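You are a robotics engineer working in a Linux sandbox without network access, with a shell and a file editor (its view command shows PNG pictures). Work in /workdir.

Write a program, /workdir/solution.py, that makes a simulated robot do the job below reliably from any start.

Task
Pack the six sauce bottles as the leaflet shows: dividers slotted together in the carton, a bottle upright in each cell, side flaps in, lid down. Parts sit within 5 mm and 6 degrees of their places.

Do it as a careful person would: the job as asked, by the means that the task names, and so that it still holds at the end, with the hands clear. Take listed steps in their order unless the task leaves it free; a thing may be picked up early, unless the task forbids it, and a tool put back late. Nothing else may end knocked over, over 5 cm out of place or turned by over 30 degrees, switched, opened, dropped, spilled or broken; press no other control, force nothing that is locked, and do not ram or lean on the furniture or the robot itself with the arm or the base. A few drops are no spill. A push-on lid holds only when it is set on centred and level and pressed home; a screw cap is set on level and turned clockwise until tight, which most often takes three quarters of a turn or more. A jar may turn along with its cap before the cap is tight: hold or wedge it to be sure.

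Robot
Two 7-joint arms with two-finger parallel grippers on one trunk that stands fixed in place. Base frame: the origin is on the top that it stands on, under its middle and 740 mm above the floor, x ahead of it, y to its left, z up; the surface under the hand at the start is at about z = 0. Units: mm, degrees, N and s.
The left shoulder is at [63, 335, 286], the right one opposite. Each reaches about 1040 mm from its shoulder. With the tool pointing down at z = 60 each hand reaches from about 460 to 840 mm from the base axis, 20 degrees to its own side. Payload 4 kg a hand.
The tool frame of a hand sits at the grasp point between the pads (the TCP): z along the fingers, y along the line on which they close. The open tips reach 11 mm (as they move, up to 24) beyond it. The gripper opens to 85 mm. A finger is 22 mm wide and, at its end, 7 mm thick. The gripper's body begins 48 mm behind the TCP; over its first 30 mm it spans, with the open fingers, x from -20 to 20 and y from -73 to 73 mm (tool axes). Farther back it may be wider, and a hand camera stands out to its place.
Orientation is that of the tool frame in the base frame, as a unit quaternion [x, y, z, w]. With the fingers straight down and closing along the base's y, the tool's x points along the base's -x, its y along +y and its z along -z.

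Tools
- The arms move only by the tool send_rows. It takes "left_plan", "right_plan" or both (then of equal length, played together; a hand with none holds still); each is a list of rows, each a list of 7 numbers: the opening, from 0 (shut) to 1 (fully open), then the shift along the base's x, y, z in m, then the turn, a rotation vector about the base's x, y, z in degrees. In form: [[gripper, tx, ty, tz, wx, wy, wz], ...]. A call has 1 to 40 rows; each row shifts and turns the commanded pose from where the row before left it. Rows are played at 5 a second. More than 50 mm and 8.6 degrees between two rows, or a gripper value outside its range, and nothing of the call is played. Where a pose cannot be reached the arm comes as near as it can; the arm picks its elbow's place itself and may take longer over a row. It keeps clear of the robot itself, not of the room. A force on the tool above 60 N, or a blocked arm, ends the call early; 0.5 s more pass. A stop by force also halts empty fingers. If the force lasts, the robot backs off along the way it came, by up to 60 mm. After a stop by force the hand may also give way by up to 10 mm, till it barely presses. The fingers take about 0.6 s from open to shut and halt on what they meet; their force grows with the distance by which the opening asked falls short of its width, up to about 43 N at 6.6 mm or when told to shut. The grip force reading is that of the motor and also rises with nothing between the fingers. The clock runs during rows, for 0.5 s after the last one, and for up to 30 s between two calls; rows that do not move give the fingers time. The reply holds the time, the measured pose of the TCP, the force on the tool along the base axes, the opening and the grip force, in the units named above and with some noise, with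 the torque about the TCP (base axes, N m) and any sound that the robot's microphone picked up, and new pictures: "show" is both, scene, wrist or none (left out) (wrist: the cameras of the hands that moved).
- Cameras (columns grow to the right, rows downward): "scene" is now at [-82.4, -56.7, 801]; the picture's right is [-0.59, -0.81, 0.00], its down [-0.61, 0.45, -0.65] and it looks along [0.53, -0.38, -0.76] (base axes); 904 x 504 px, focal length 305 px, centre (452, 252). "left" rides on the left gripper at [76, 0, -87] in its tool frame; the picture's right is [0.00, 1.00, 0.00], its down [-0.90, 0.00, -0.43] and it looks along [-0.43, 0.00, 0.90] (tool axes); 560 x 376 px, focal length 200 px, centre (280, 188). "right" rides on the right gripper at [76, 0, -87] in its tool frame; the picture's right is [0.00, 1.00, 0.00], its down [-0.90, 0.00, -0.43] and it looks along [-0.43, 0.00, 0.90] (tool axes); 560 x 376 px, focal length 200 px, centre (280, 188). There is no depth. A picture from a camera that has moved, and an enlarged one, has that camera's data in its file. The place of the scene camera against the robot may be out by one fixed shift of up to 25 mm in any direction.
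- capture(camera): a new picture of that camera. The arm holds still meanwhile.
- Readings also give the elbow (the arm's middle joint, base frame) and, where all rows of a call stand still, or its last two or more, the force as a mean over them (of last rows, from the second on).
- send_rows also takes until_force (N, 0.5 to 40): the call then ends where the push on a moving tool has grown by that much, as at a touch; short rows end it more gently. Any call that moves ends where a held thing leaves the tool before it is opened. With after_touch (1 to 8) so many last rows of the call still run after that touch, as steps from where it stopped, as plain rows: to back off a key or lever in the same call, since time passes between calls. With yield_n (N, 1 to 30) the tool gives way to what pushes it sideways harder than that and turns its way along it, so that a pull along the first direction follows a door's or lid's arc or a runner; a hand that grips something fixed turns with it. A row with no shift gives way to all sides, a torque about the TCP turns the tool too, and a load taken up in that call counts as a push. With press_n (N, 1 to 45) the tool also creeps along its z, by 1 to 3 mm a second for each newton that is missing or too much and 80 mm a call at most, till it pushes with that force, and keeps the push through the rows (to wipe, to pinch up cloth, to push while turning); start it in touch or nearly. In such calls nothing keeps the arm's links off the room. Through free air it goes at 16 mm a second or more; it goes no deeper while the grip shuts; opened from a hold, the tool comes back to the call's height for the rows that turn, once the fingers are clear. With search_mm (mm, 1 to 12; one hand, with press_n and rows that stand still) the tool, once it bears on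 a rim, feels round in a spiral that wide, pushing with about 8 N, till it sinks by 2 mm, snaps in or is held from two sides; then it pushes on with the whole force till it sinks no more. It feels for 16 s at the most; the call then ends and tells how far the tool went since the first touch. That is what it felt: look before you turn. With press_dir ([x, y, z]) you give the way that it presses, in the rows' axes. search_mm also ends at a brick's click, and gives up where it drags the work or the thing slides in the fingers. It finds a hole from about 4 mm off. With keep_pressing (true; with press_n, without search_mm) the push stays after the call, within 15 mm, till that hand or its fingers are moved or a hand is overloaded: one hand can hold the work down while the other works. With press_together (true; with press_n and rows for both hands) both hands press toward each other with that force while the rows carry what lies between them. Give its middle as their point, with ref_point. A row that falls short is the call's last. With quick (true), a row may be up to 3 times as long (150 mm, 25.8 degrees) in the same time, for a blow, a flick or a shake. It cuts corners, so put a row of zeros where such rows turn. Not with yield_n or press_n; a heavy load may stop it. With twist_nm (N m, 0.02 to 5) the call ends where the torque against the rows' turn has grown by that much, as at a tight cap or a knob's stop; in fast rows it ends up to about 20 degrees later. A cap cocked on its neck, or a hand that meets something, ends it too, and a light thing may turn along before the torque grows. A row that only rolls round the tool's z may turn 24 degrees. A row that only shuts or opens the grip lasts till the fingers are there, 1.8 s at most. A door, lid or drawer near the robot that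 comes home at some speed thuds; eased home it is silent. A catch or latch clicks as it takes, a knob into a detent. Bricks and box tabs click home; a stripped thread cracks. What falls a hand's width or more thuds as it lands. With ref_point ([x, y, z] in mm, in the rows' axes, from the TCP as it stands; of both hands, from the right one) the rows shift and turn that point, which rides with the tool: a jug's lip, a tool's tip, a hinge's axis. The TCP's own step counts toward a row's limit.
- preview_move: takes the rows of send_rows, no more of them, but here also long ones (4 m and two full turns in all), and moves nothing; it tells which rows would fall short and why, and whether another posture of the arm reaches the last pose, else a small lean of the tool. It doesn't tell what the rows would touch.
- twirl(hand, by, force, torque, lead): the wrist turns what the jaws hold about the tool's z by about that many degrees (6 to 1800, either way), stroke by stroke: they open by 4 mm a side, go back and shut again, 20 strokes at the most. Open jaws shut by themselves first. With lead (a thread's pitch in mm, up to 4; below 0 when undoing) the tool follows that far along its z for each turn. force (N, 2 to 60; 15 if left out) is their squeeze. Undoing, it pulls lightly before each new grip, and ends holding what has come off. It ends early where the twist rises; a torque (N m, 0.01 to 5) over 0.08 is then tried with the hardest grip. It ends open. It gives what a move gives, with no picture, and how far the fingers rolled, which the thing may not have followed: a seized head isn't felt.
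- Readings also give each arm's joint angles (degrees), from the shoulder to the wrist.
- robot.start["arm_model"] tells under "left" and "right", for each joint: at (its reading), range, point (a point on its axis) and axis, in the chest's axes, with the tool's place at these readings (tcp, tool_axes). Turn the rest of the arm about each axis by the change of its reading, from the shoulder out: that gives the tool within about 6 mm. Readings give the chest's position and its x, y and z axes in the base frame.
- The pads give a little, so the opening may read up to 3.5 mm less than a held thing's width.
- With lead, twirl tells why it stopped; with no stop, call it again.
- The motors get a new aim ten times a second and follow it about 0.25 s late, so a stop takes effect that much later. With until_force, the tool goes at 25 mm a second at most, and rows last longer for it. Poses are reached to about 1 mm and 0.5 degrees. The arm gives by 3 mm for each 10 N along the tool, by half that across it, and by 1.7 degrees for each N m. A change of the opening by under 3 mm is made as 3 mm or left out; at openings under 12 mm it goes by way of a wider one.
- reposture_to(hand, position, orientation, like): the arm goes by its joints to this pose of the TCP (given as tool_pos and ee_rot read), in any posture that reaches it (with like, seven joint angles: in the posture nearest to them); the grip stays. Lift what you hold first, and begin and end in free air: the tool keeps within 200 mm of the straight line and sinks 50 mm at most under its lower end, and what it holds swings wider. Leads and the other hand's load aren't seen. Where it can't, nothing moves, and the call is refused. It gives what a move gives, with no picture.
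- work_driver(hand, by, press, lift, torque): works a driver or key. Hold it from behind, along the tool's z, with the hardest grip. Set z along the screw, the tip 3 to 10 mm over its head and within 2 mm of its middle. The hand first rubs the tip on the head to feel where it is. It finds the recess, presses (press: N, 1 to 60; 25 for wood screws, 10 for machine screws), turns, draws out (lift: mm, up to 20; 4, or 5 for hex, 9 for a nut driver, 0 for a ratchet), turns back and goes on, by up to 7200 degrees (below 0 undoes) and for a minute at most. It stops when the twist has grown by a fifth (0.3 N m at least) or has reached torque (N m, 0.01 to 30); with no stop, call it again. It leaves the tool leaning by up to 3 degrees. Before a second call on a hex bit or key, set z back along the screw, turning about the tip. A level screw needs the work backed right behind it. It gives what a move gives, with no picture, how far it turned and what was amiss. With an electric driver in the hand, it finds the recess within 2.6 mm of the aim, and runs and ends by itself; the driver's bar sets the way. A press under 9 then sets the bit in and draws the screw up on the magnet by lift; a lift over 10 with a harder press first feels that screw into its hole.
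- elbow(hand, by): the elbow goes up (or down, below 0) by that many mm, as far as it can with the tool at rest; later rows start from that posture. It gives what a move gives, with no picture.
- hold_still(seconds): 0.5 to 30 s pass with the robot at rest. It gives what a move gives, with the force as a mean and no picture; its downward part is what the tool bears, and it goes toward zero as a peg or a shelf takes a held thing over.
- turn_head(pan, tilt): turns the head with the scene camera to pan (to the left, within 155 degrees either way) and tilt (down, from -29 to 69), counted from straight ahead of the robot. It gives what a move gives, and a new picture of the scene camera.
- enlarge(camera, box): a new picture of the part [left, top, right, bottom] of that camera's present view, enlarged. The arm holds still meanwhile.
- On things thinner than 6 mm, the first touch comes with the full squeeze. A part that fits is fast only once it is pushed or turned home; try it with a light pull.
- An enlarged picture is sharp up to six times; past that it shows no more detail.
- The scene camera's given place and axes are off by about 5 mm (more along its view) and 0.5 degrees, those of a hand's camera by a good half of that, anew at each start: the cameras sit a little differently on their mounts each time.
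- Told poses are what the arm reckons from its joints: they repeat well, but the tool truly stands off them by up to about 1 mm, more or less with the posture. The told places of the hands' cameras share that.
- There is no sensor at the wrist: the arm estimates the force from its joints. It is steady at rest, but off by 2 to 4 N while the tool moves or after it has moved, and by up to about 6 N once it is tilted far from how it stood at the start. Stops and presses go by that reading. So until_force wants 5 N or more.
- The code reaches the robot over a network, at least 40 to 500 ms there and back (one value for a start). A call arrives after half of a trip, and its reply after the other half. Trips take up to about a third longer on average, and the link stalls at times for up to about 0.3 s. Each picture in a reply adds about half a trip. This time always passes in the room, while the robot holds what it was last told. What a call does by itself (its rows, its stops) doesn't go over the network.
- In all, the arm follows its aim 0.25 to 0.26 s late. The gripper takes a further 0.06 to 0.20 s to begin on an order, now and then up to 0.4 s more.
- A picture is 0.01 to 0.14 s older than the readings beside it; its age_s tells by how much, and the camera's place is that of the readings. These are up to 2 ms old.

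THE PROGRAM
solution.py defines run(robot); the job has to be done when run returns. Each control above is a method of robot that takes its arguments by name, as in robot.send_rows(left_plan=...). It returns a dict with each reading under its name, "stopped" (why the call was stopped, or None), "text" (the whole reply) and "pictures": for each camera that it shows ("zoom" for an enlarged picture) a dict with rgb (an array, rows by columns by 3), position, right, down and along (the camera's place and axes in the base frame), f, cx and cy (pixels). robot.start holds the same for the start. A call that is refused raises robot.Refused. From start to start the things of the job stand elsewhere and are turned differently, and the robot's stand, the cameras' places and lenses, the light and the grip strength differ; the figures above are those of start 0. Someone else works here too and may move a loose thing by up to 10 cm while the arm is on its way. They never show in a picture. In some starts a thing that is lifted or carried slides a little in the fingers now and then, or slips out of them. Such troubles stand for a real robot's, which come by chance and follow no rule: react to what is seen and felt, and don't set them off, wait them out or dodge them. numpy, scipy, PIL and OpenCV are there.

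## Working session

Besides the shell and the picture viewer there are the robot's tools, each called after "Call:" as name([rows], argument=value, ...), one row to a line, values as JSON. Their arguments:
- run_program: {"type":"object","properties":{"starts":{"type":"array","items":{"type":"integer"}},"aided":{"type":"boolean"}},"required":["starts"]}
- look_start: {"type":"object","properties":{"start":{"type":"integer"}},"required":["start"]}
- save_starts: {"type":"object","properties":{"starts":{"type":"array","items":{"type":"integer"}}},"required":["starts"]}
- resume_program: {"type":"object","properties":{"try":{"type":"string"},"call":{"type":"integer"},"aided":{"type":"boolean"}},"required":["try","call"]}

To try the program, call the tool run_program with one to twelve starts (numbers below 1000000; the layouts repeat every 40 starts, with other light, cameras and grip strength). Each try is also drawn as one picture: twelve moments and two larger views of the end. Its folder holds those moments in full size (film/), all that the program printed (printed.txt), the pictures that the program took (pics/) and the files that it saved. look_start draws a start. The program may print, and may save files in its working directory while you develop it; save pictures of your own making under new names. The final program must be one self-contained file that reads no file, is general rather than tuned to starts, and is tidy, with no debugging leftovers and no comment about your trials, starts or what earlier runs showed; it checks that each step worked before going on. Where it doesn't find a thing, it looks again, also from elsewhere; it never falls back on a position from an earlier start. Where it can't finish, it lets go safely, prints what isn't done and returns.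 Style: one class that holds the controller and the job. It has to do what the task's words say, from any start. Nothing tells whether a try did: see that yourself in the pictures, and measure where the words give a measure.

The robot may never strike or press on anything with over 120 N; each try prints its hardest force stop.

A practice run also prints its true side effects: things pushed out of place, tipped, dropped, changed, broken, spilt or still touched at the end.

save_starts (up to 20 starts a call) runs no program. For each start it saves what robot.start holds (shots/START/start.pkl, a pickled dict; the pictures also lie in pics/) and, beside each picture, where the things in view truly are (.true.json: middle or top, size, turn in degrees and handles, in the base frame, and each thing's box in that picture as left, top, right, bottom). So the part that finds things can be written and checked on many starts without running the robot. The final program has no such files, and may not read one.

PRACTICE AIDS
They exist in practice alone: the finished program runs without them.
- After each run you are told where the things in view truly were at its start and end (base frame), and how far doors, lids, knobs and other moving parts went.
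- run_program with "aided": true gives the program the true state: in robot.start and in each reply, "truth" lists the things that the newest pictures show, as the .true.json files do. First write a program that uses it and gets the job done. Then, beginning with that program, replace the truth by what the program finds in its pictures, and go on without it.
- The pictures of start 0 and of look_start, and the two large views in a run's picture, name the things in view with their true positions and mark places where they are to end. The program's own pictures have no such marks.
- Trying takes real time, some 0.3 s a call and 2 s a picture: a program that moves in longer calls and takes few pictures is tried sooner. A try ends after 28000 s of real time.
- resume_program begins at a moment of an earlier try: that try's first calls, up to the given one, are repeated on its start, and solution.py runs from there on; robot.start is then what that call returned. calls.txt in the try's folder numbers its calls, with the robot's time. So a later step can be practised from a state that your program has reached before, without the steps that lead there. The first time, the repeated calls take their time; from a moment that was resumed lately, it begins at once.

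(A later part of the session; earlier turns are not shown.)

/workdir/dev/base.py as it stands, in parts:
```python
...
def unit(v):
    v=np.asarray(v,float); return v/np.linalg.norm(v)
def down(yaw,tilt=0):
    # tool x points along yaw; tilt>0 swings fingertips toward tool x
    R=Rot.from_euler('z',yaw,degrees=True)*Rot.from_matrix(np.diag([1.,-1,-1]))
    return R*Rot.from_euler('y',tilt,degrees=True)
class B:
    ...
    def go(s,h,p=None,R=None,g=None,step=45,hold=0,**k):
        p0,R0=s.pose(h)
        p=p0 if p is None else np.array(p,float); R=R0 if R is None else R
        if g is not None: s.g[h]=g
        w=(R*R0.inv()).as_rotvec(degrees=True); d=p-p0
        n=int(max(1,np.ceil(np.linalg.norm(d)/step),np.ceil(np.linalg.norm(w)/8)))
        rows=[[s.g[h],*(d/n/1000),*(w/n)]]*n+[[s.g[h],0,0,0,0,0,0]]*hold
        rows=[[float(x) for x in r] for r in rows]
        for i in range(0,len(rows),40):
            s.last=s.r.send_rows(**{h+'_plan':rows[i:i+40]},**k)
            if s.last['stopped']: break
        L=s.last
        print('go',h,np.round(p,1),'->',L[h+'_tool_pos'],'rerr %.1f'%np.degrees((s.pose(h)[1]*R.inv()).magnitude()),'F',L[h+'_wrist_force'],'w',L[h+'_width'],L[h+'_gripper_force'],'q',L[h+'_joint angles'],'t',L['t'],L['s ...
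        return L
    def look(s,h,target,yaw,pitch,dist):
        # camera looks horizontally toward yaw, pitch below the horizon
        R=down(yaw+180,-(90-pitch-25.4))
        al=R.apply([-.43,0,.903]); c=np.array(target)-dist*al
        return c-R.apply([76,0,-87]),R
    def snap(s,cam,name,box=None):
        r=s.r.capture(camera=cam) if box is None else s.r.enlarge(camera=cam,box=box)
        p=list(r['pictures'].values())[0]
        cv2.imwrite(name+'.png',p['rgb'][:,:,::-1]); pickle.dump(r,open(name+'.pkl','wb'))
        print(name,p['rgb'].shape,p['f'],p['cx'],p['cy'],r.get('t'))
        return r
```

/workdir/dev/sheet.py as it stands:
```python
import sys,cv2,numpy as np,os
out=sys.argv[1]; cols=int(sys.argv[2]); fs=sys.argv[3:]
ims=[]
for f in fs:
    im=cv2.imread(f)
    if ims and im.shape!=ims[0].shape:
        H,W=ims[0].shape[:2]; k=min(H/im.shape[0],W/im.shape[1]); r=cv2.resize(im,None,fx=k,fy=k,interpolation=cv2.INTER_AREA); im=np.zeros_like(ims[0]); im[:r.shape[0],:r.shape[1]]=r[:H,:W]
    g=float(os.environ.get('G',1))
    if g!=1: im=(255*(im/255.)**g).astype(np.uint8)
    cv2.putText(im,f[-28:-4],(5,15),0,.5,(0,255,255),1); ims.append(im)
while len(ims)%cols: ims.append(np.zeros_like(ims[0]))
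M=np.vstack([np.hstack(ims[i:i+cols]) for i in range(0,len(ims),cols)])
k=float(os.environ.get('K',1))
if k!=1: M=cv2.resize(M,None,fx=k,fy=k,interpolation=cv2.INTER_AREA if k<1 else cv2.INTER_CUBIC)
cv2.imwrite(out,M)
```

View /workdir/dev/o.png

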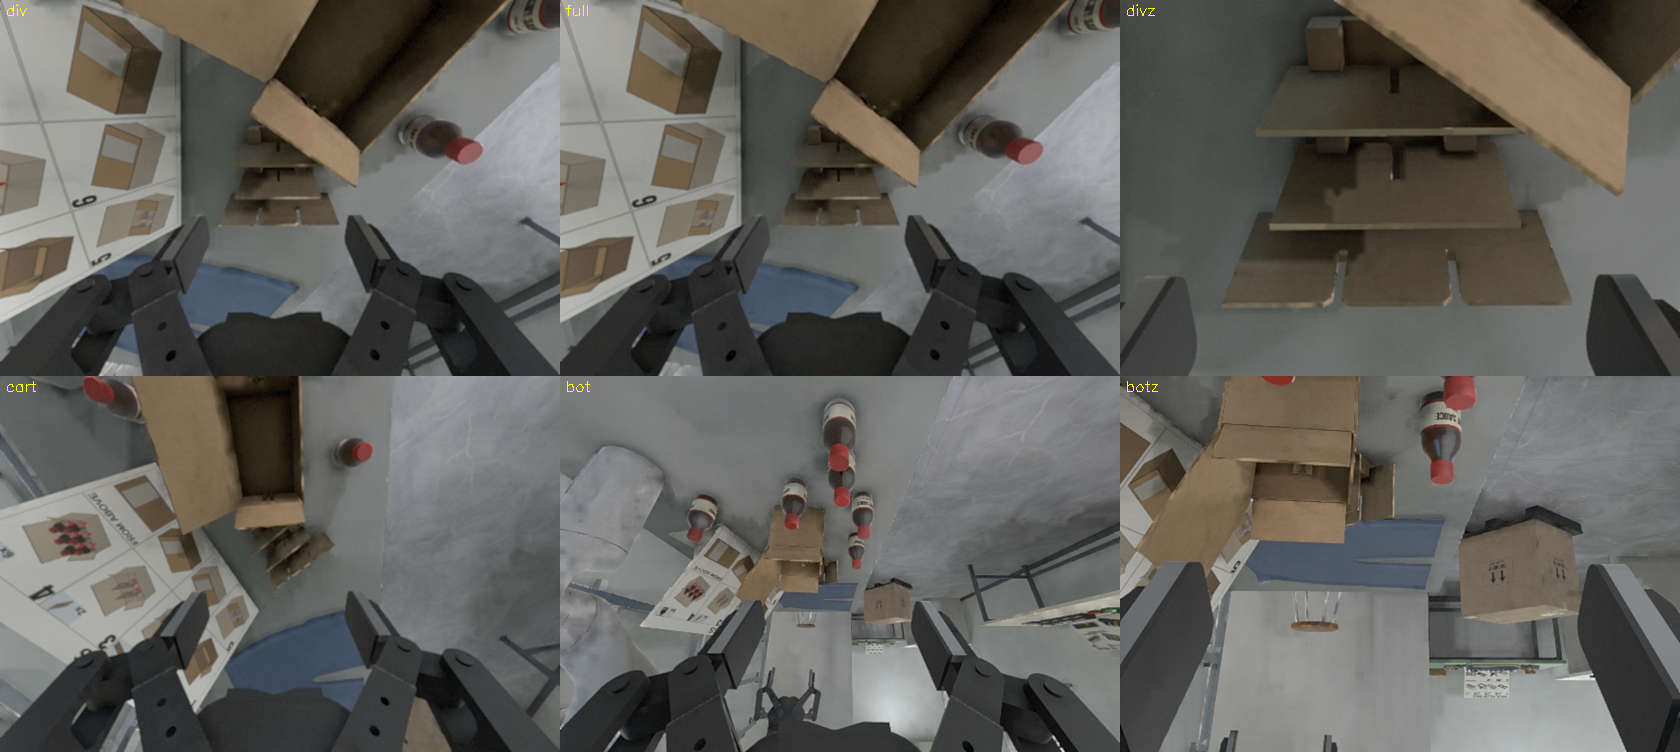

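```bash
cd /workdir; python3 -c "
import pickle
for s in range(40):
    d=pickle.load(open(f'shots/{s}/start.pkl','rb'))
    m=d['arm_model']
    print(s,m['left']['point'][0],m['right']['point'][0],d['chest position'],d['left_joint angles'],d['right_joint angles'],d['pictures']['scene']['position'])
"
cat > dev/kin.py <<'E'
class Arm:
    def __init__(s,m,chest):
        s.q0=np.radians(m['at']); s.lim=np.radians(m['range'])
        s.pt=np.array(m['point'])+chest; s.ax=np.array([unit(a) for a in m['axis']])
        s.tcp=np.array(m['tcp'])+chest; s.R0=Rot.from_matrix(np.array(m['tool_axes']).T).as_matrix()
    def fk(s,q):
        Rs=Rot.from_rotvec(s.ax*(q-s.q0)[:,None]).as_matrix()
        R=np.eye(3); t=np.zeros(3); P=np.zeros((7,3)); A=np.zeros((7,3))
        for i in range(7):
            P[i]=R@s.pt[i]+t; A[i]=R@s.ax[i]
            t=t+R@(s.pt[i]-Rs[i]@s.pt[i]); R=R@Rs[i]
        return R@s.tcp+t,R@s.R0,P,A
    def ik(s,p,R,q,fix=2):
        q=q.copy()
        for it in range(60):
            x,M,P,A=s.fk(q)
            e=np.r_[(p-x)/300,Rot.from_matrix(R@M.T).as_rotvec()]
            if np.abs(e).max()<1e-4: return q
            J=np.vstack([np.cross(A,x-P).T/300,A.T]); J[:,fix]=0
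            d=J.T@np.linalg.solve(J@J.T+1e-4*np.eye(6),e)
            q+=d*min(1,.4/np.abs(d).max())
        return None
E
cat dev/base.py dev/kin.py - > dev/t.py <<'E'
np.set_printoptions(precision=2,suppress=True)
for st in (0,5):
  d=pickle.load(open(f'shots/{st}/start.pkl','rb'))
  for h in('left','right'):
    a=Arm(d['arm_model'][h],np.array(d['chest position']))
    for x in a.fk(np.zeros(7)): print(x)
print(a.fk(np.radians([1.0, 48.9, 107.3, 93.9, -50.5, 97.0, -138.1]))[0],[327.6, -662.3, 300.7])
E
python3 dev/t.py
```

```text
0 [60.0, 330.0, -128.3] [60.0, -330.0, -128.3] [-0.1, -0.2, 285.6] [32.2, 31.7, -39.4, 61.5, 19.4, 92.9, 113.9] [-51.6, 4.7, 22.1, 91.5, -1.8, 84.1, -106.3] [-82.4 -56.7 801. ]
1 [60.0, 330.0, -128.3] [60.0, -330.0, -128.3] [0.0, -0.1, 285.7] [43.5, 33.2, 2.7, 46.4, -1.5, 100.4, 138.6] [-4.0, 5.2, 30.3, 87.6, -2.6, 87.9, -145.7] [-87.4 -47.  790.1]
2 [60.0, 330.0, -128.3] [60.0, -330.0, -128.3] [0.1, -0.0, 285.7] [39.9, 46.2, 3.7, 37.0, -2.6, 96.9, 142.5] [-84.3, 5.4, 6.2, 98.1, -0.6, 76.5, -89.4] [-115.6  -79.5  794.8]
3 [60.0, 330.0, -128.3] [60.0, -330.0, -128.3] [-0.2, 0.0, 285.8] [36.0, 49.5, -15.8, 33.4, 12.1, 98.0, 135.3] [-56.1, 4.9, 17.8, 92.4, -1.5, 83.0, -105.9] [-115.7  -72.8  788.8]
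4 [60.0, 330.0, -128.3] [60.0, -330.0, -128.3] [0.1, 0.2, 285.8] [36.3, 32.6, -11.6, 48.4, 6.3, 99.5, 134.9] [-4.2, 11.1, 34.5, 94.0, -6.4, 76.9, -140.3] [-84.1 -41.9 790.2]
5 [60.0, 330.0, -128.3] [60.0, -330.0, -128.3] [0.1, -0.0, 285.6] [39.4, 45.7, 3.7, 37.5, -2.6, 96.9, 142.8] [-49.8, 5.8, 24.6, 98.0, -2.4, 76.8, -105.2] [-88.7 -52.9 792.3]
6 [60.0, 330.0, -128.3] [60.0, -330.0, -128.3] [0.1, -0.1, 285.8] [29.0, 31.0, -21.5, 57.1, 10.8, 93.6, 133.1] [24.2, 11.9, 59.8, 85.7, -10.2, 88.2, -144.7] [-84.7 -46.4 792. ]
7 [60.0, 330.0, -128.3] [60.0, -330.0, -128.3] [0.1, 0.2, 285.7] [31.7, 43.0, -11.6, 43.6, 7.8, 94.1, 140.3] [-56.8, 4.7, 17.0, 90.3, -1.4, 85.2, -106.2] [-78.8 -36.9 792.8]
8 [60.0, 330.0, -128.3] [60.0, -330.0, -128.3] [0.1, 0.0, 285.9] [36.4, 32.7, -11.6, 48.0, 6.4, 99.7, 134.8] [-2.5, 5.5, 31.2, 94.8, -2.8, 80.6, -145.8] [-92.7 -68.1 800.6]
9 [60.0, 330.0, -128.3] [60.0, -330.0, -128.3] [-0.1, 0.2, 285.6] [34.8, 30.6, -10.8, 52.2, 5.5, 97.6, 136.6] [8.5, 8.4, 40.2, 87.3, -5.5, 86.3, -148.3] [-92.6 -20.4 776.3]
10 [60.0, 330.0, -128.3] [60.0, -330.0, -128.3] [-0.1, -0.0, 285.8] [28.8, 41.0, -13.5, 50.1, 8.8, 89.7, 140.9] [21.0, 12.3, 55.3, 86.8, -10.1, 86.1, -145.7] [-85.6 -36.2 786.4]
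11 [60.0, 330.0, -128.3] [60.0, -330.0, -128.3] [-0.1, 0.1, 285.7] [35.5, 30.9, -10.3, 54.9, 5.3, 94.6, 136.1] [20.9, 18.9, 57.4, 88.9, -16.1, 81.0, -142.4] [-88.4 -37.8 784.7]
12 [60.0, 330.0, -128.3] [60.0, -330.0, -128.3] [-0.1, -0.0, 285.9] [32.3, 42.3, -8.5, 47.9, 5.7, 90.1, 141.4] [-0.3, 25.2, 41.9, 78.1, -16.7, 82.8, -138.5] [-98.1 -48.2 782.5]
13 [60.0, 330.0, -128.3] [60.0, -330.0, -128.3] [-0.1, -0.0, 285.8] [32.0, 43.2, -11.6, 42.5, 7.9, 94.8, 140.2] [-57.1, 4.6, 16.7, 89.5, -1.5, 86.1, -106.0] [-88.6 -64.6 801.4]
14 [60.0, 330.0, -128.3] [60.0, -330.0, -128.3] [0.1, 0.0, 285.8] [34.1, 44.6, -9.3, 38.7, 6.6, 97.0, 140.0] [26.3, 12.3, 58.6, 84.8, -10.5, 88.7, -148.1] [-87.4 -47.  789.9]
15 [60.0, 330.0, -128.3] [60.0, -330.0, -128.3] [-0.1, 0.0, 285.7] [41.1, 32.0, -0.6, 48.5, 0.3, 99.5, 138.4] [-5.5, 23.9, 33.9, 82.0, -13.3, 78.2, -140.1] [-77.8 -24.3 789.2]
16 [60.0, 330.0, -128.3] [60.0, -330.0, -128.3] [-0.0, 0.0, 285.8] [35.8, 29.9, -7.7, 52.4, 3.9, 97.9, 138.0] [-19.3, 23.6, 26.4, 77.5, -10.4, 81.3, -134.7] [-103.3  -70.6  794.4]
17 [60.0, 330.0, -128.3] [60.0, -330.0, -128.3] [-0.0, -0.2, 285.9] [36.7, 33.0, -11.6, 47.6, 6.4, 99.9, 134.7] [-56.4, 24.4, 24.4, 80.9, -10.1, 76.8, -98.9] [-85.1 -43.4 790.2]
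18 [60.0, 330.0, -128.3] [60.0, -330.0, -128.3] [-0.2, 0.1, 285.6] [7.0, 21.0, -32.2, 80.4, 11.2, 81.7, 140.9] [-39.4, 18.6, -76.0, 88.9, 18.2, 86.6, 143.1] [-9.380e+01  7.000e-01  7.734e+02]
19 [60.0, 330.0, -128.3] [60.0, -330.0, -128.3] [0.1, 0.1, 285.7] [32.8, 42.9, -8.7, 42.1, 6.0, 95.3, 141.3] [1.5, 18.9, 40.4, 80.2, -12.2, 85.3, -141.4] [-102.3  -32.5  773.4]
20 [60.0, 330.0, -128.3] [60.0, -330.0, -128.3] [-0.1, 0.0, 285.8] [38.8, 50.1, -8.2, 32.5, 6.3, 97.7, 136.7] [-73.0, 5.2, 18.0, 94.2, -1.6, 80.9, -88.9] [-105.5  -50.5  779.1]
21 [60.0, 330.0, -128.3] [60.0, -330.0, -128.3] [0.1, -0.2, 285.8] [32.4, 42.3, -8.5, 46.7, 5.7, 91.3, 141.5] [43.1, 23.1, 86.7, 94.8, -23.1, 84.3, -134.2] [-113.5  -64.9  783.7]
22 [60.0, 330.0, -128.3] [60.0, -330.0, -128.3] [-0.2, -0.1, 285.9] [45.8, 36.2, 3.7, 41.1, -2.2, 102.7, 136.7] [-17.1, 6.4, 22.1, 92.7, -2.4, 81.4, -140.5] [-108.4  -71.8  792.1]
23 [60.0, 330.0, -128.3] [60.0, -330.0, -128.3] [-0.1, -0.1, 285.8] [46.3, 34.0, 7.2, 47.7, -4.0, 98.5, 139.1] [-63.2, 23.6, 13.9, 80.5, -5.6, 76.5, -102.7] [-93.5 -47.4 785.4]
24 [60.0, 330.0, -128.3] [60.0, -330.0, -128.3] [-0.0, 0.0, 285.8] [42.0, 31.4, 2.5, 49.6, -1.3, 99.0, 139.9] [-69.9, 4.9, 21.4, 92.6, -1.8, 82.7, -88.5] [-87.8 -65.2 802.5]
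25 [60.0, 330.0, -128.3] [60.0, -330.0, -128.3] [0.2, 0.0, 285.9] [44.5, 31.7, 6.9, 51.1, -3.6, 97.5, 141.0] [-88.0, 5.3, 2.1, 96.8, -0.2, 78.0, -89.9] [-113.2  -61.4  781.4]
26 [60.0, 330.0, -128.3] [60.0, -330.0, -128.3] [0.1, 0.0, 285.7] [5.8, 20.5, -30.8, 87.3, 10.7, 75.1, 142.3] [-37.3, 33.9, -79.0, 84.1, 33.2, 88.8, 139.6] [-95.   21.1 774.7]
27 [60.0, 330.0, -128.3] [60.0, -330.0, -128.3] [0.0, -0.2, 286.0] [33.6, 44.6, -10.5, 39.4, 7.4, 96.5, 139.7] [-76.0, 24.2, 19.9, 80.5, -8.3, 76.7, -83.8] [-115.4  -66.6  784. ]
28 [60.0, 330.0, -128.3] [60.0, -330.0, -128.3] [0.0, 0.2, 285.8] [46.8, 37.5, 4.1, 38.6, -2.6, 103.9, 135.9] [-84.0, 5.0, 6.6, 96.3, -0.7, 78.7, -89.4] [-103.7  -64.3  789. ]
29 [60.0, 330.0, -128.3] [60.0, -330.0, -128.3] [-0.1, 0.1, 285.8] [33.7, 30.3, -12.3, 52.2, 6.2, 98.0, 136.6] [-55.2, 24.7, 26.2, 81.1, -10.9, 76.8, -98.3] [-100.5  -61.2  788.8]
30 [60.0, 330.0, -128.3] [60.0, -330.0, -128.3] [0.0, 0.1, 285.7] [47.1, 31.8, 13.3, 49.2, -7.1, 99.6, 142.9] [-62.2, 23.9, 15.3, 81.2, -6.3, 75.7, -102.2] [-86.5 -50.8 793. ]
31 [60.0, 330.0, -128.3] [60.0, -330.0, -128.3] [-0.1, -0.1, 285.7] [37.0, 34.4, -13.6, 45.3, 7.8, 100.9, 133.2] [-52.7, 24.6, 30.3, 78.9, -12.4, 79.8, -97.1] [-111.8  -64.4  784.2]
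32 [60.0, 330.0, -128.3] [60.0, -330.0, -128.3] [-0.1, -0.0, 285.6] [47.7, 35.5, 9.7, 42.5, -5.7, 102.3, 139.0] [-53.3, 24.8, 29.3, 80.2, -12.1, 78.2, -97.2] [-106.6  -71.2  792.6]
33 [60.0, 330.0, -128.3] [60.0, -330.0, -128.3] [0.1, 0.1, 285.9] [36.2, 49.8, -15.9, 33.1, 12.2, 98.0, 135.1] [14.2, 10.0, 47.4, 93.7, -7.5, 79.6, -145.8] [-101.9  -60.9  787.5]
34 [60.0, 330.0, -128.3] [60.0, -330.0, -128.3] [0.1, 0.0, 285.8] [34.2, 43.3, -6.4, 42.4, 4.4, 94.5, 141.5] [-4.6, 30.9, 38.9, 75.1, -19.1, 80.4, -137.4] [-71.6  -2.  791.9]
35 [60.0, 330.0, -128.3] [60.0, -330.0, -128.3] [0.0, 0.1, 285.9] [28.0, 34.8, -53.6, 55.7, 28.0, 100.5, 109.5] [-57.8, 5.5, 15.2, 96.9, -1.5, 77.8, -106.8] [-97.2 -57.  788.3]
36 [60.0, 330.0, -128.3] [60.0, -330.0, -128.3] [0.0, -0.1, 285.9] [49.3, 36.0, 13.2, 42.0, -7.9, 102.5, 139.7] [-68.6, 25.3, 32.1, 79.9, -13.3, 78.7, -79.2] [-92.5 -54.4 790.2]
37 [60.0, 330.0, -128.3] [60.0, -330.0, -128.3] [0.1, 0.1, 285.8] [35.7, 46.8, -10.0, 39.8, 7.2, 93.8, 137.9] [-18.4, 6.7, 20.9, 85.3, -2.4, 88.4, -140.7] [-97.7 -62.7 792. ]
38 [60.0, 330.0, -128.3] [60.0, -330.0, -128.3] [-0.0, -0.1, 285.9] [36.3, 49.9, -15.9, 31.8, 12.3, 99.1, 135.4] [-30.3, 22.3, 13.9, 82.1, -5.4, 76.3, -135.5] [-80.4 -28.4 787.9]
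39 [60.0, 330.0, -128.3] [60.0, -330.0, -128.3] [0.0, -0.1, 285.6] [41.7, 49.4, 1.5, 39.8, -1.1, 90.8, 139.3] [22.4, 16.2, 56.8, 99.6, -14.4, 71.8, -142.0] [-81.2 -37.5 790.8]
[  59.76  328.56 1330.22]
[[-1. -0. -0.]
 [ 0. -1.  0.]
 [-0.  0.  1.]]
[[  59.9   329.8   157.3 ]
 [  59.96  335.15  285.6 ]
 [  59.86  341.57  495.92]
 [  59.89  335.21  706.41]
 [  59.89  328.85  914.83]
 [  59.86  328.64 1020.72]
 [  59.84  328.51 1188.22]]
[[ 0.  0. -1.]
 [ 0.  1.  0.]
 [-0. -0.  1.]
 [ 0.  1. -0.]
 [-0.  0.  1.]
 [ 0.  1. -0.]
 [-0.  0.  1.]]
[  59.98 -328.87 1330.27]
[[-1.  0. -0.]
 [-0. -1.  0.]
 [-0.  0.  1.]]
[[  59.9  -330.2   157.3 ]
 [  59.87 -335.54  285.6 ]
 [  59.85 -341.96  496.01]
 [  59.93 -335.56  706.42]
 [  59.94 -329.16  914.83]
 [  59.96 -328.97 1020.77]
 [  59.96 -328.84 1188.17]]
[[ 0.  0.  1.]
 [-0.  1.  0.]
 [-0. -0. -1.]
 [-0.  1. -0.]
 [ 0. -0. -1.]
 [-0.  1. -0.]
 [ 0. -0. -1.]]
[  60.12  328.64 1330.25]
[[-1. -0. -0.]
 [ 0. -1.  0.]
 [-0.  0.  1.]]
[[  60.1   330.    157.3 ]
 [  60.06  335.4   285.6 ]
 [  60.1   341.75  496.09]
 [  60.08  335.35  706.37]
 [  60.03  329.05  914.82]
 [  60.05  328.81 1020.75]
 [  60.07  328.63 1188.25]]
[[ 0.  0. -1.]
 [-0.  1.  0.]
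 [ 0.  0.  1.]
 [ 0.  1.  0.]
 [ 0. -0.  1.]
 [ 0.  1. -0.]
 [-0.  0.  1.]]
[  60.08 -328.59 1330.32]
[[-1.  0.  0.]
 [-0. -1.  0.]
 [ 0.  0.  1.]]
[[  60.1  -330.    157.3 ]
 [  60.13 -335.39  285.6 ]
 [  60.13 -341.77  495.97]
 [  60.06 -335.39  706.4 ]
 [  60.11 -328.99  914.92]
 [  60.04 -328.88 1020.82]
 [  60.06 -328.62 1188.32]]
[[ 0.  0.  1.]
 [ 0.  1.  0.]
 [-0.  0. -1.]
 [ 0.  1. -0.]
 [-0.  0. -1.]
 [-0.  1. -0.]
 [-0. -0. -1.]]
[ 327.7  -662.33  300.89] [327.6, -662.3, 300.7]
```

```bash
cd /workdir; sed -i 's/if k not in s.r.start\]/if k not in s.r.start and "allow" not in k]/' dev/base.py; cat >> dev/kin.py <<'E'
class C(B):
    def __init__(s,robot):
        B.__init__(s,robot); st=robot.start
        if 'arm_model' not in st: st=pickle.load(open('/workdir/shots/0/start.pkl','rb'))
        s.arm={h:Arm(st['arm_model'][h],np.array(st['chest position'])) for h in('left','right')}
        s.T={}; s.upd(robot.start)
    def upd(s,r):
        new={}
        for t in r.get('truth',[]): new.setdefault(t['name'],[]).append(t)
        s.T.update(new)
    def solve(s,h,p,R):
        a=s.arm[h]; sg=1 if h=='right' else -1
        w=np.array(p)-R.apply([0,0,309.5])-a.pt[0]; az=np.arctan2(w[1],w[0]); x=R.apply([1,0,0])
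        q7=(np.arctan2(x[1],x[0])-az+np.pi)%(2*np.pi)-np.pi
        q=a.ik(np.array(p,float),R.as_matrix(),np.array([sg*az,.3,0,1.6,0,1.24,sg*q7]))
        if q is None: return None
        q=(q+np.pi)%(2*np.pi)-np.pi
        return np.degrees(q)
    def jump(s,h,p,R):
        q=s.solve(h,p,R)
        try:
            s.last=L=s.r.reposture_to(hand=h,position=[float(v) for v in p],orientation=R.as_quat().tolist(),like=q.tolist())
            print('jump',np.round(p,1),np.round(q),'->',L[h+'_tool_pos'],L[h+'_joint angles'],L['t'],L['stopped'])
        except s.r.Refused as e: print('refused',np.round(p),np.round(q),e)
E
cat dev/base.py dev/kin.py - > solution.py <<'E'
def run(robot):
    b=C(robot); h='right'
    b.go('left',[400,250,350])
    b.jump(h,[400,-600,380],down(-20))
    r=b.snap(h,'top'); b.upd(r)
    L=b.T['leaflet'][0]; print(L)
    p,R=b.look(h,np.array(L['centre'])+[0,0,130],L['yaw']+90,30,330)
    b.jump(h,p,R)
    b.snap(h,'leaf'); r=b.snap(h,'leafz',[120,20,440,230])
    b.snap(h,'leafz1',[130,30,290,135]);b.snap(h,'leafz2',[270,30,430,135])
    b.snap(h,'leafz3',[130,110,290,215]);b.snap(h,'leafz4',[270,110,430,215])
    c=b.T['bottle carton'][0]; cc=np.array(c['centre']); cy=c['yaw']
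    for i,yaw in enumerate([cy-90,cy,cy-180]):
        R=down(yaw); cam=cc*[1,1,0]+[0,0,340]+R.apply([60,0,0])
        b.jump(h,cam-R.apply([76,0,-87])+[0,0,40],R); b.go(h,cam-R.apply([76,0,-87]),R)
        b.snap(h,f'cart{i}'); b.snap(h,f'cartz{i}',[180,80,380,230])
    c=b.T['short divider'][0]; cc=np.array(c['centre']); cy=c['yaw']
    for i,yaw in enumerate([cy+90,cy+180,cy+270]):
        R=down(yaw); cam=cc*[1,1,0]+[0,0,260]+R.apply([[150,30,150][i],0,0])
        b.jump(h,cam-R.apply([76,0,-87])+[0,0,120],R); b.go(h,cam-R.apply([76,0,-87]),R)
        b.snap(h,f'div{i}'); b.snap(h,f'divz{i}',[170,120,390,270] if i!=1 else [150,20,410,220])
        b.go(h,cam-R.apply([76,0,-87])+[0,0,120],R)
    b.jump(h,[400,-100,330],down(90))
    b.jump('left',[400,200,330],down(90,-60))
    b.snap('left','hand0')
    b.go(h,R=down(0)); b.snap('left','hand1')
    b.go(h,g=0,hold=4); b.snap('left','hand2'); b.snap(h,'shut')
    b.go(h,g=0.5,hold=4); b.snap('left','hand3'); b.snap(h,'half')
E
```

```text
(no output)
```

Call:
run_program(starts=[4], aided=true)

```text
start 4: the program crashed; ended at 13 s after 3 calls; force stops 0; side effects: none; picture: runs/005_start4/film.png
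truly, at the start (base frame, mm): bottle carton middle [315.0, -416.0, 57.0], turned 99.0 degrees; long divider middle [435.0, -739.0, 50.0], turned -165.0 degrees; short divider middle [423.0, -696.0, 50.0], turned -165.0 degrees; short divider middle [411.0, -652.0, 50.0], turned -165.0 degrees; sauce bottle middle [367.0, -237.0, 52.0], turned 16.0 degrees; sauce bottle middle [444.0, -303.0, 52.0], turned 113.0 degrees; sauce bottle middle [272.0, -90.0, 52.0], turned 54.0 degrees; sauce bottle middle [496.0, -482.0, 52.0], turned 162.0 degrees; sauce bottle middle [437.0, -391.0, 52.0], turned -112.0 degrees; sauce bottle middle [217.0, -265.0, 52.0], turned 114.0 degrees; bottle carton first side flap middle [331.0, -512.0, 132.0], turned to 118.0 degrees (shut 0.0, open 170.0); bottle carton lid middle [237.0, -428.0, 169.0], turned to 112.0 degrees (shut 0.0, open 170.0); bottle carton second side flap middle [300.0, -319.0, 132.0], turned to 118.0 degrees (shut 0.0, open 170.0); divider rest middle [423.0, -696.0, 12.0], turned 105.0 degrees; orange t-shirt middle [290.0, 136.0, 28.0], its own corners (two of the hem, then the upper outer ends) [[353.0, 118.0, 2.0], [324.0, 205.0, 2.0], [294.0, 232.0, 1.0], [334.0, 54.0, 1.0]], the middle of its top edge [190.0, 157.0, 2.0], 20% lying open
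truly, at the end (base frame, mm): bottle carton middle [315.0, -416.0, 57.0], turned 99.0 degrees; long divider middle [435.0, -739.0, 50.0], turned -165.0 degrees; short divider middle [423.0, -696.0, 50.0], turned -165.0 degrees; short divider middle [411.0, -652.0, 50.0], turned -165.0 degrees; sauce bottle middle [367.0, -237.0, 52.0], turned 16.0 degrees; sauce bottle middle [444.0, -303.0, 52.0], turned 113.0 degrees; sauce bottle middle [272.0, -90.0, 52.0], turned 54.0 degrees; sauce bottle middle [496.0, -482.0, 52.0], turned 162.0 degrees; sauce bottle middle [437.0, -391.0, 52.0], turned -112.0 degrees; sauce bottle middle [217.0, -265.0, 52.0], turned 114.0 degrees; bottle carton first side flap middle [331.0, -512.0, 132.0], turned to 118.0 degrees (shut 0.0, open 170.0); bottle carton lid middle [237.0, -428.0, 169.0], turned to 112.0 degrees (shut 0.0, open 170.0); orange t-shirt middle [290.0, 136.0, 28.0], its own corners (two of the hem, then the upper outer ends) [[353.0, 118.0, 2.0], [324.0, 205.0, 2.0], [294.0, 232.0, 1.0], [334.0, 54.0, 1.0]], the middle of its top edge [190.0, 157.0, 2.0], 20% lying open; divider rest middle [423.0, -696.0, 12.0], turned 105.0 degrees; bottle carton second side flap middle [300.0, -319.0, 132.0], turned to 118.0 degrees (shut 0.0, open 170.0); folded orange t-shirt middle [315.0, 515.0, 31.0], turned 91.0 degrees
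truly, parts that move: bottle carton first side flap turns from 0 (shut) to 170 (open) degrees: 118 at the start, 118 to 118 on the way, 118 at the end; bottle carton lid turns from 0 (shut) to 170 (open) degrees: 112 at the start, 112 to 112 on the way, 112 at the end; bottle carton second side flap turns from 0 (shut) to 170 (open) degrees: 118 at the start, 118 to 118 on the way, 118 at the end
go left [400. 250. 350.] -> [400.3, 249.5, 350.4] rerr 0.0 F [0.7, -0.1, -0.7] w 85.1 0.0 q [6.3, 5.5, -7.6, 92.8, 0.7, 81.7, 166.1] t 2.9 None []
jump [ 400 -600  380] [-39.  17.   0.  73.  -0.  90.  19.] -> [399.9, -599.5, 380.0] [-37.7, 16.6, 1.4, 73.4, -0.4, 90.2, 18.8] 12.0 None
top (376, 560, 3) 200.0 280.0 188.0 None
Traceback (most recent call last):
  File "solution.py", line 89, in run
    L=b.T['leaflet'][0]; print(L)
      ~~~^^^^^^^^^^^
KeyError: 'leaflet'
```

```bash
cd /workdir; sed -i 's/enumerate(\[cy-90,cy,cy-180\])/enumerate([cy+90,cy,cy-180])/' solution.py
```

```text
(no output)
```

Call:
run_program(starts=[35], aided=true)

```text
start 35: the program ran to its end; ended at 85 s after 48 calls; force stops 0; side effects: none; picture: runs/006_start35/film.png
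truly, at the start (base frame, mm): bottle carton middle [311.0, -386.0, 57.0], turned -107.0 degrees; long divider middle [481.0, -743.0, 50.0], turned -155.0 degrees; short divider middle [462.0, -702.0, 50.0], turned -155.0 degrees; short divider middle [443.0, -662.0, 50.0], turned -155.0 degrees; sauce bottle middle [491.0, -556.0, 52.0], turned -103.0 degrees; sauce bottle middle [398.0, -176.0, 52.0], turned -86.0 degrees; sauce bottle middle [222.0, -52.0, 52.0], turned 149.0 degrees; sauce bottle middle [305.0, -217.0, 52.0], turned -156.0 degrees; sauce bottle middle [200.0, -198.0, 52.0], turned -19.0 degrees; sauce bottle middle [530.0, -67.0, 52.0], turned -37.0 degrees; leaflet middle [63.0, -675.0, 133.0], turned 83.0 degrees; bottle carton second side flap middle [282.0, -479.0, 132.0], turned to 118.0 degrees (shut 0.0, open 170.0); bottle carton first side flap middle [340.0, -293.0, 132.0], turned to 118.0 degrees (shut 0.0, open 170.0); bottle carton lid middle [388.0, -409.0, 169.0], turned to 112.0 degrees (shut 0.0, open 170.0); divider rest middle [462.0, -702.0, 12.0], turned 115.0 degrees; orange t-shirt middle [340.0, 186.0, 28.0], its own corners (two of the hem, then the upper outer ends) [[403.0, 168.0, 2.0], [374.0, 255.0, 2.0], [344.0, 282.0, 1.0], [384.0, 104.0, 1.0]], the middle of its top edge [240.0, 207.0, 2.0], 20% lying open
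truly, at the end (base frame, mm): bottle carton middle [311.0, -386.0, 57.0], turned -107.0 degrees; long divider middle [481.0, -743.0, 50.0], turned -155.0 degrees; short divider middle [462.0, -702.0, 50.0], turned -155.0 degrees; short divider middle [443.0, -662.0, 50.0], turned -155.0 degrees; sauce bottle middle [491.0, -556.0, 52.0], turned -103.0 degrees; sauce bottle middle [398.0, -176.0, 52.0], turned -86.0 degrees; sauce bottle middle [222.0, -52.0, 52.0], turned 149.0 degrees; sauce bottle middle [305.0, -217.0, 52.0], turned -156.0 degrees; sauce bottle middle [200.0, -198.0, 52.0], turned -19.0 degrees; sauce bottle middle [530.0, -67.0, 52.0], turned -37.0 degrees; bottle carton first side flap middle [340.0, -293.0, 132.0], turned to 118.0 degrees (shut 0.0, open 170.0); orange t-shirt middle [340.0, 186.0, 28.0], its own corners (two of the hem, then the upper outer ends) [[403.0, 168.0, 2.0], [374.0, 255.0, 2.0], [344.0, 282.0, 1.0], [384.0, 104.0, 1.0]], the middle of its top edge [240.0, 207.0, 2.0], 20% lying open; bottle carton lid middle [388.0, -409.0, 169.0], turned to 112.0 degrees (shut 0.0, open 170.0); bottle carton second side flap middle [282.0, -479.0, 132.0], turned to 118.0 degrees (shut 0.0, open 170.0)
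truly, parts that move: bottle carton second side flap turns from 0 (shut) to 170 (open) degrees: 118 at the start, 118 to 118 on the way, 118 at the end; bottle carton first side flap turns from 0 (shut) to 170 (open) degrees: 118 at the start, 118 to 118 on the way, 118 at the end; bottle carton lid turns from 0 (shut) to 170 (open) degrees: 112 at the start, 112 to 112 on the way, 112 at the end
(376, 560, 3) 200.0 280.0 188.0 None
divz0 (376, 560, 3) 501.2 280.0 170.5 None
go right [ 493.3 -769.1  293. ] -> [493.4, -768.7, 294.1] rerr 0.5 F [-0.1, -1.6, -0.3] w 85.2 0.0 q [-44.4, 46.0, 2.6, 39.3, -1.5, 94.6, -18.7] t 43.1 None []
jump [ 420.3 -721.4  293. ] [-48.  32.   0.  66.  -0.  82.  73.] -> [420.2, -721.5, 293.2] [-48.1, 31.5, -1.2, 66.2, 0.7, 82.2, 71.9] 48.5 None
go right [ 420.3 -721.4  173. ] -> [420.0, -721.0, 172.3] rerr 0.3 F [0.0, -0.4, -1.0] w 85.2 0.0 q [-48.2, 36.8, -1.2, 79.9, 0.9, 63.5, 71.6] t 49.7 None []
div1 (376, 560, 3) 200.0 280.0 188.0 None
divz1 (376, 560, 3) 375.9 280.0 315.8 None
go right [ 420.3 -721.4  293. ] -> [420.8, -721.5, 293.4] rerr 0.5 F [-0.2, 0.2, -1.3] w 85.2 0.0 q [-48.2, 31.5, -1.4, 66.2, 0.8, 82.1, 72.3] t 51.1 None []
jump [ 430.7 -634.9  293. ] [-40.  24.   0.  78.  -0.  78. 155.] -> [430.9, -635.3, 292.9] [-41.1, 24.4, -2.4, 77.9, 1.0, 77.8, 153.6] 55.9 None
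go right [ 430.7 -634.9  173. ] -> [430.0, -634.4, 173.3] rerr 0.2 F [-1.7, -0.9, -1.1] w 85.2 0.1 q [-40.4, 30.4, -1.2, 91.5, 0.8, 58.2, 153.8] t 57.1 None []
div2 (376, 560, 3) 200.0 280.0 188.0 None
divz2 (376, 560, 3) 501.2 280.0 170.5 None
go right [ 430.7 -634.9  293. ] -> [431.2, -635.3, 292.3] rerr 0.4 F [-0.4, -0.1, -1.5] w 85.2 0.1 q [-40.9, 24.5, -2.1, 77.8, 0.9, 77.8, 154.2] t 59.2 None []
jump [ 400 -100  330] [34. 14.  0. 86. -0. 80. 56.] -> [400.1, -100.4, 329.8] [32.6, 13.9, -1.6, 86.2, 0.3, 79.8, 55.8] 65.7 None
jump [400 200 330] [-22.  17.   0. 113. -53.  86. -45.] -> [399.4, 200.0, 329.6] [-24.2, 17.5, -2.4, 112.7, -53.1, 85.2, -45.7] 76.5 None
hand0 (376, 560, 3) 200.0 280.0 188.0 None
go right [ 400.1 -100.3  329.8] -> [400.1, -100.2, 330.5] rerr 0.3 F [-0.8, 0.6, 0.1] w 85.2 0.1 q [41.4, 13.7, 10.1, 86.4, -2.7, 80.1, -31.3] t 79.5 None []
hand1 (376, 560, 3) 200.0 280.0 188.0 None
go right [ 400.1 -100.2  330.5] -> [400.2, -100.3, 329.8] rerr 0.1 F [-0.1, 0.7, -0.7] w 0.0 20.5 q [41.4, 13.8, 10.1, 86.5, -2.6, 79.9, -31.2] t 82.0 None [('left_mean force', [0.69, -2.82, 0.6]), ('right_mean force', [-0.22, 0.66, -0.58])]
hand2 (376, 560, 3) 200.0 280.0 188.0 None
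shut (376, 560, 3) 200.0 280.0 188.0 None
go right [ 400.2 -100.3  329.8] -> [400.2, -100.3, 329.8] rerr 0.0 F [0.0, 0.6, -0.7] w 42.4 0.1 q [41.4, 13.8, 10.1, 86.5, -2.6, 79.9, -31.2] t 84.2 None [('left_mean force', [0.69, -2.81, 0.6]), ('right_mean force', [-0.17, 0.64, -0.66])]
hand3 (376, 560, 3) 200.0 280.0 188.0 None
half (376, 560, 3) 200.0 280.0 188.0 None
```

```bash
cd /workdir/runs/006_start35; G=0.7 python3 ../../dev/sheet.py ../../dev/o.png 3 leaf.png leafz1.png leafz2.png leafz.png leafz3.png leafz4.png; python3 -c "
import cv2;cv2.imwrite('../../dev/o.png',cv2.imread('../../dev/o.png')[::-1,::-1])"; G=0.6 python3 ../../dev/sheet.py ../../dev/o2.png 3 cart?.png cartz?.png div?.png divz?.png;  G=0.6 python3 ../../dev/sheet.py ../../dev/o3.png 3 hand?.png shut.png half.png
```

```text
(no output)
```

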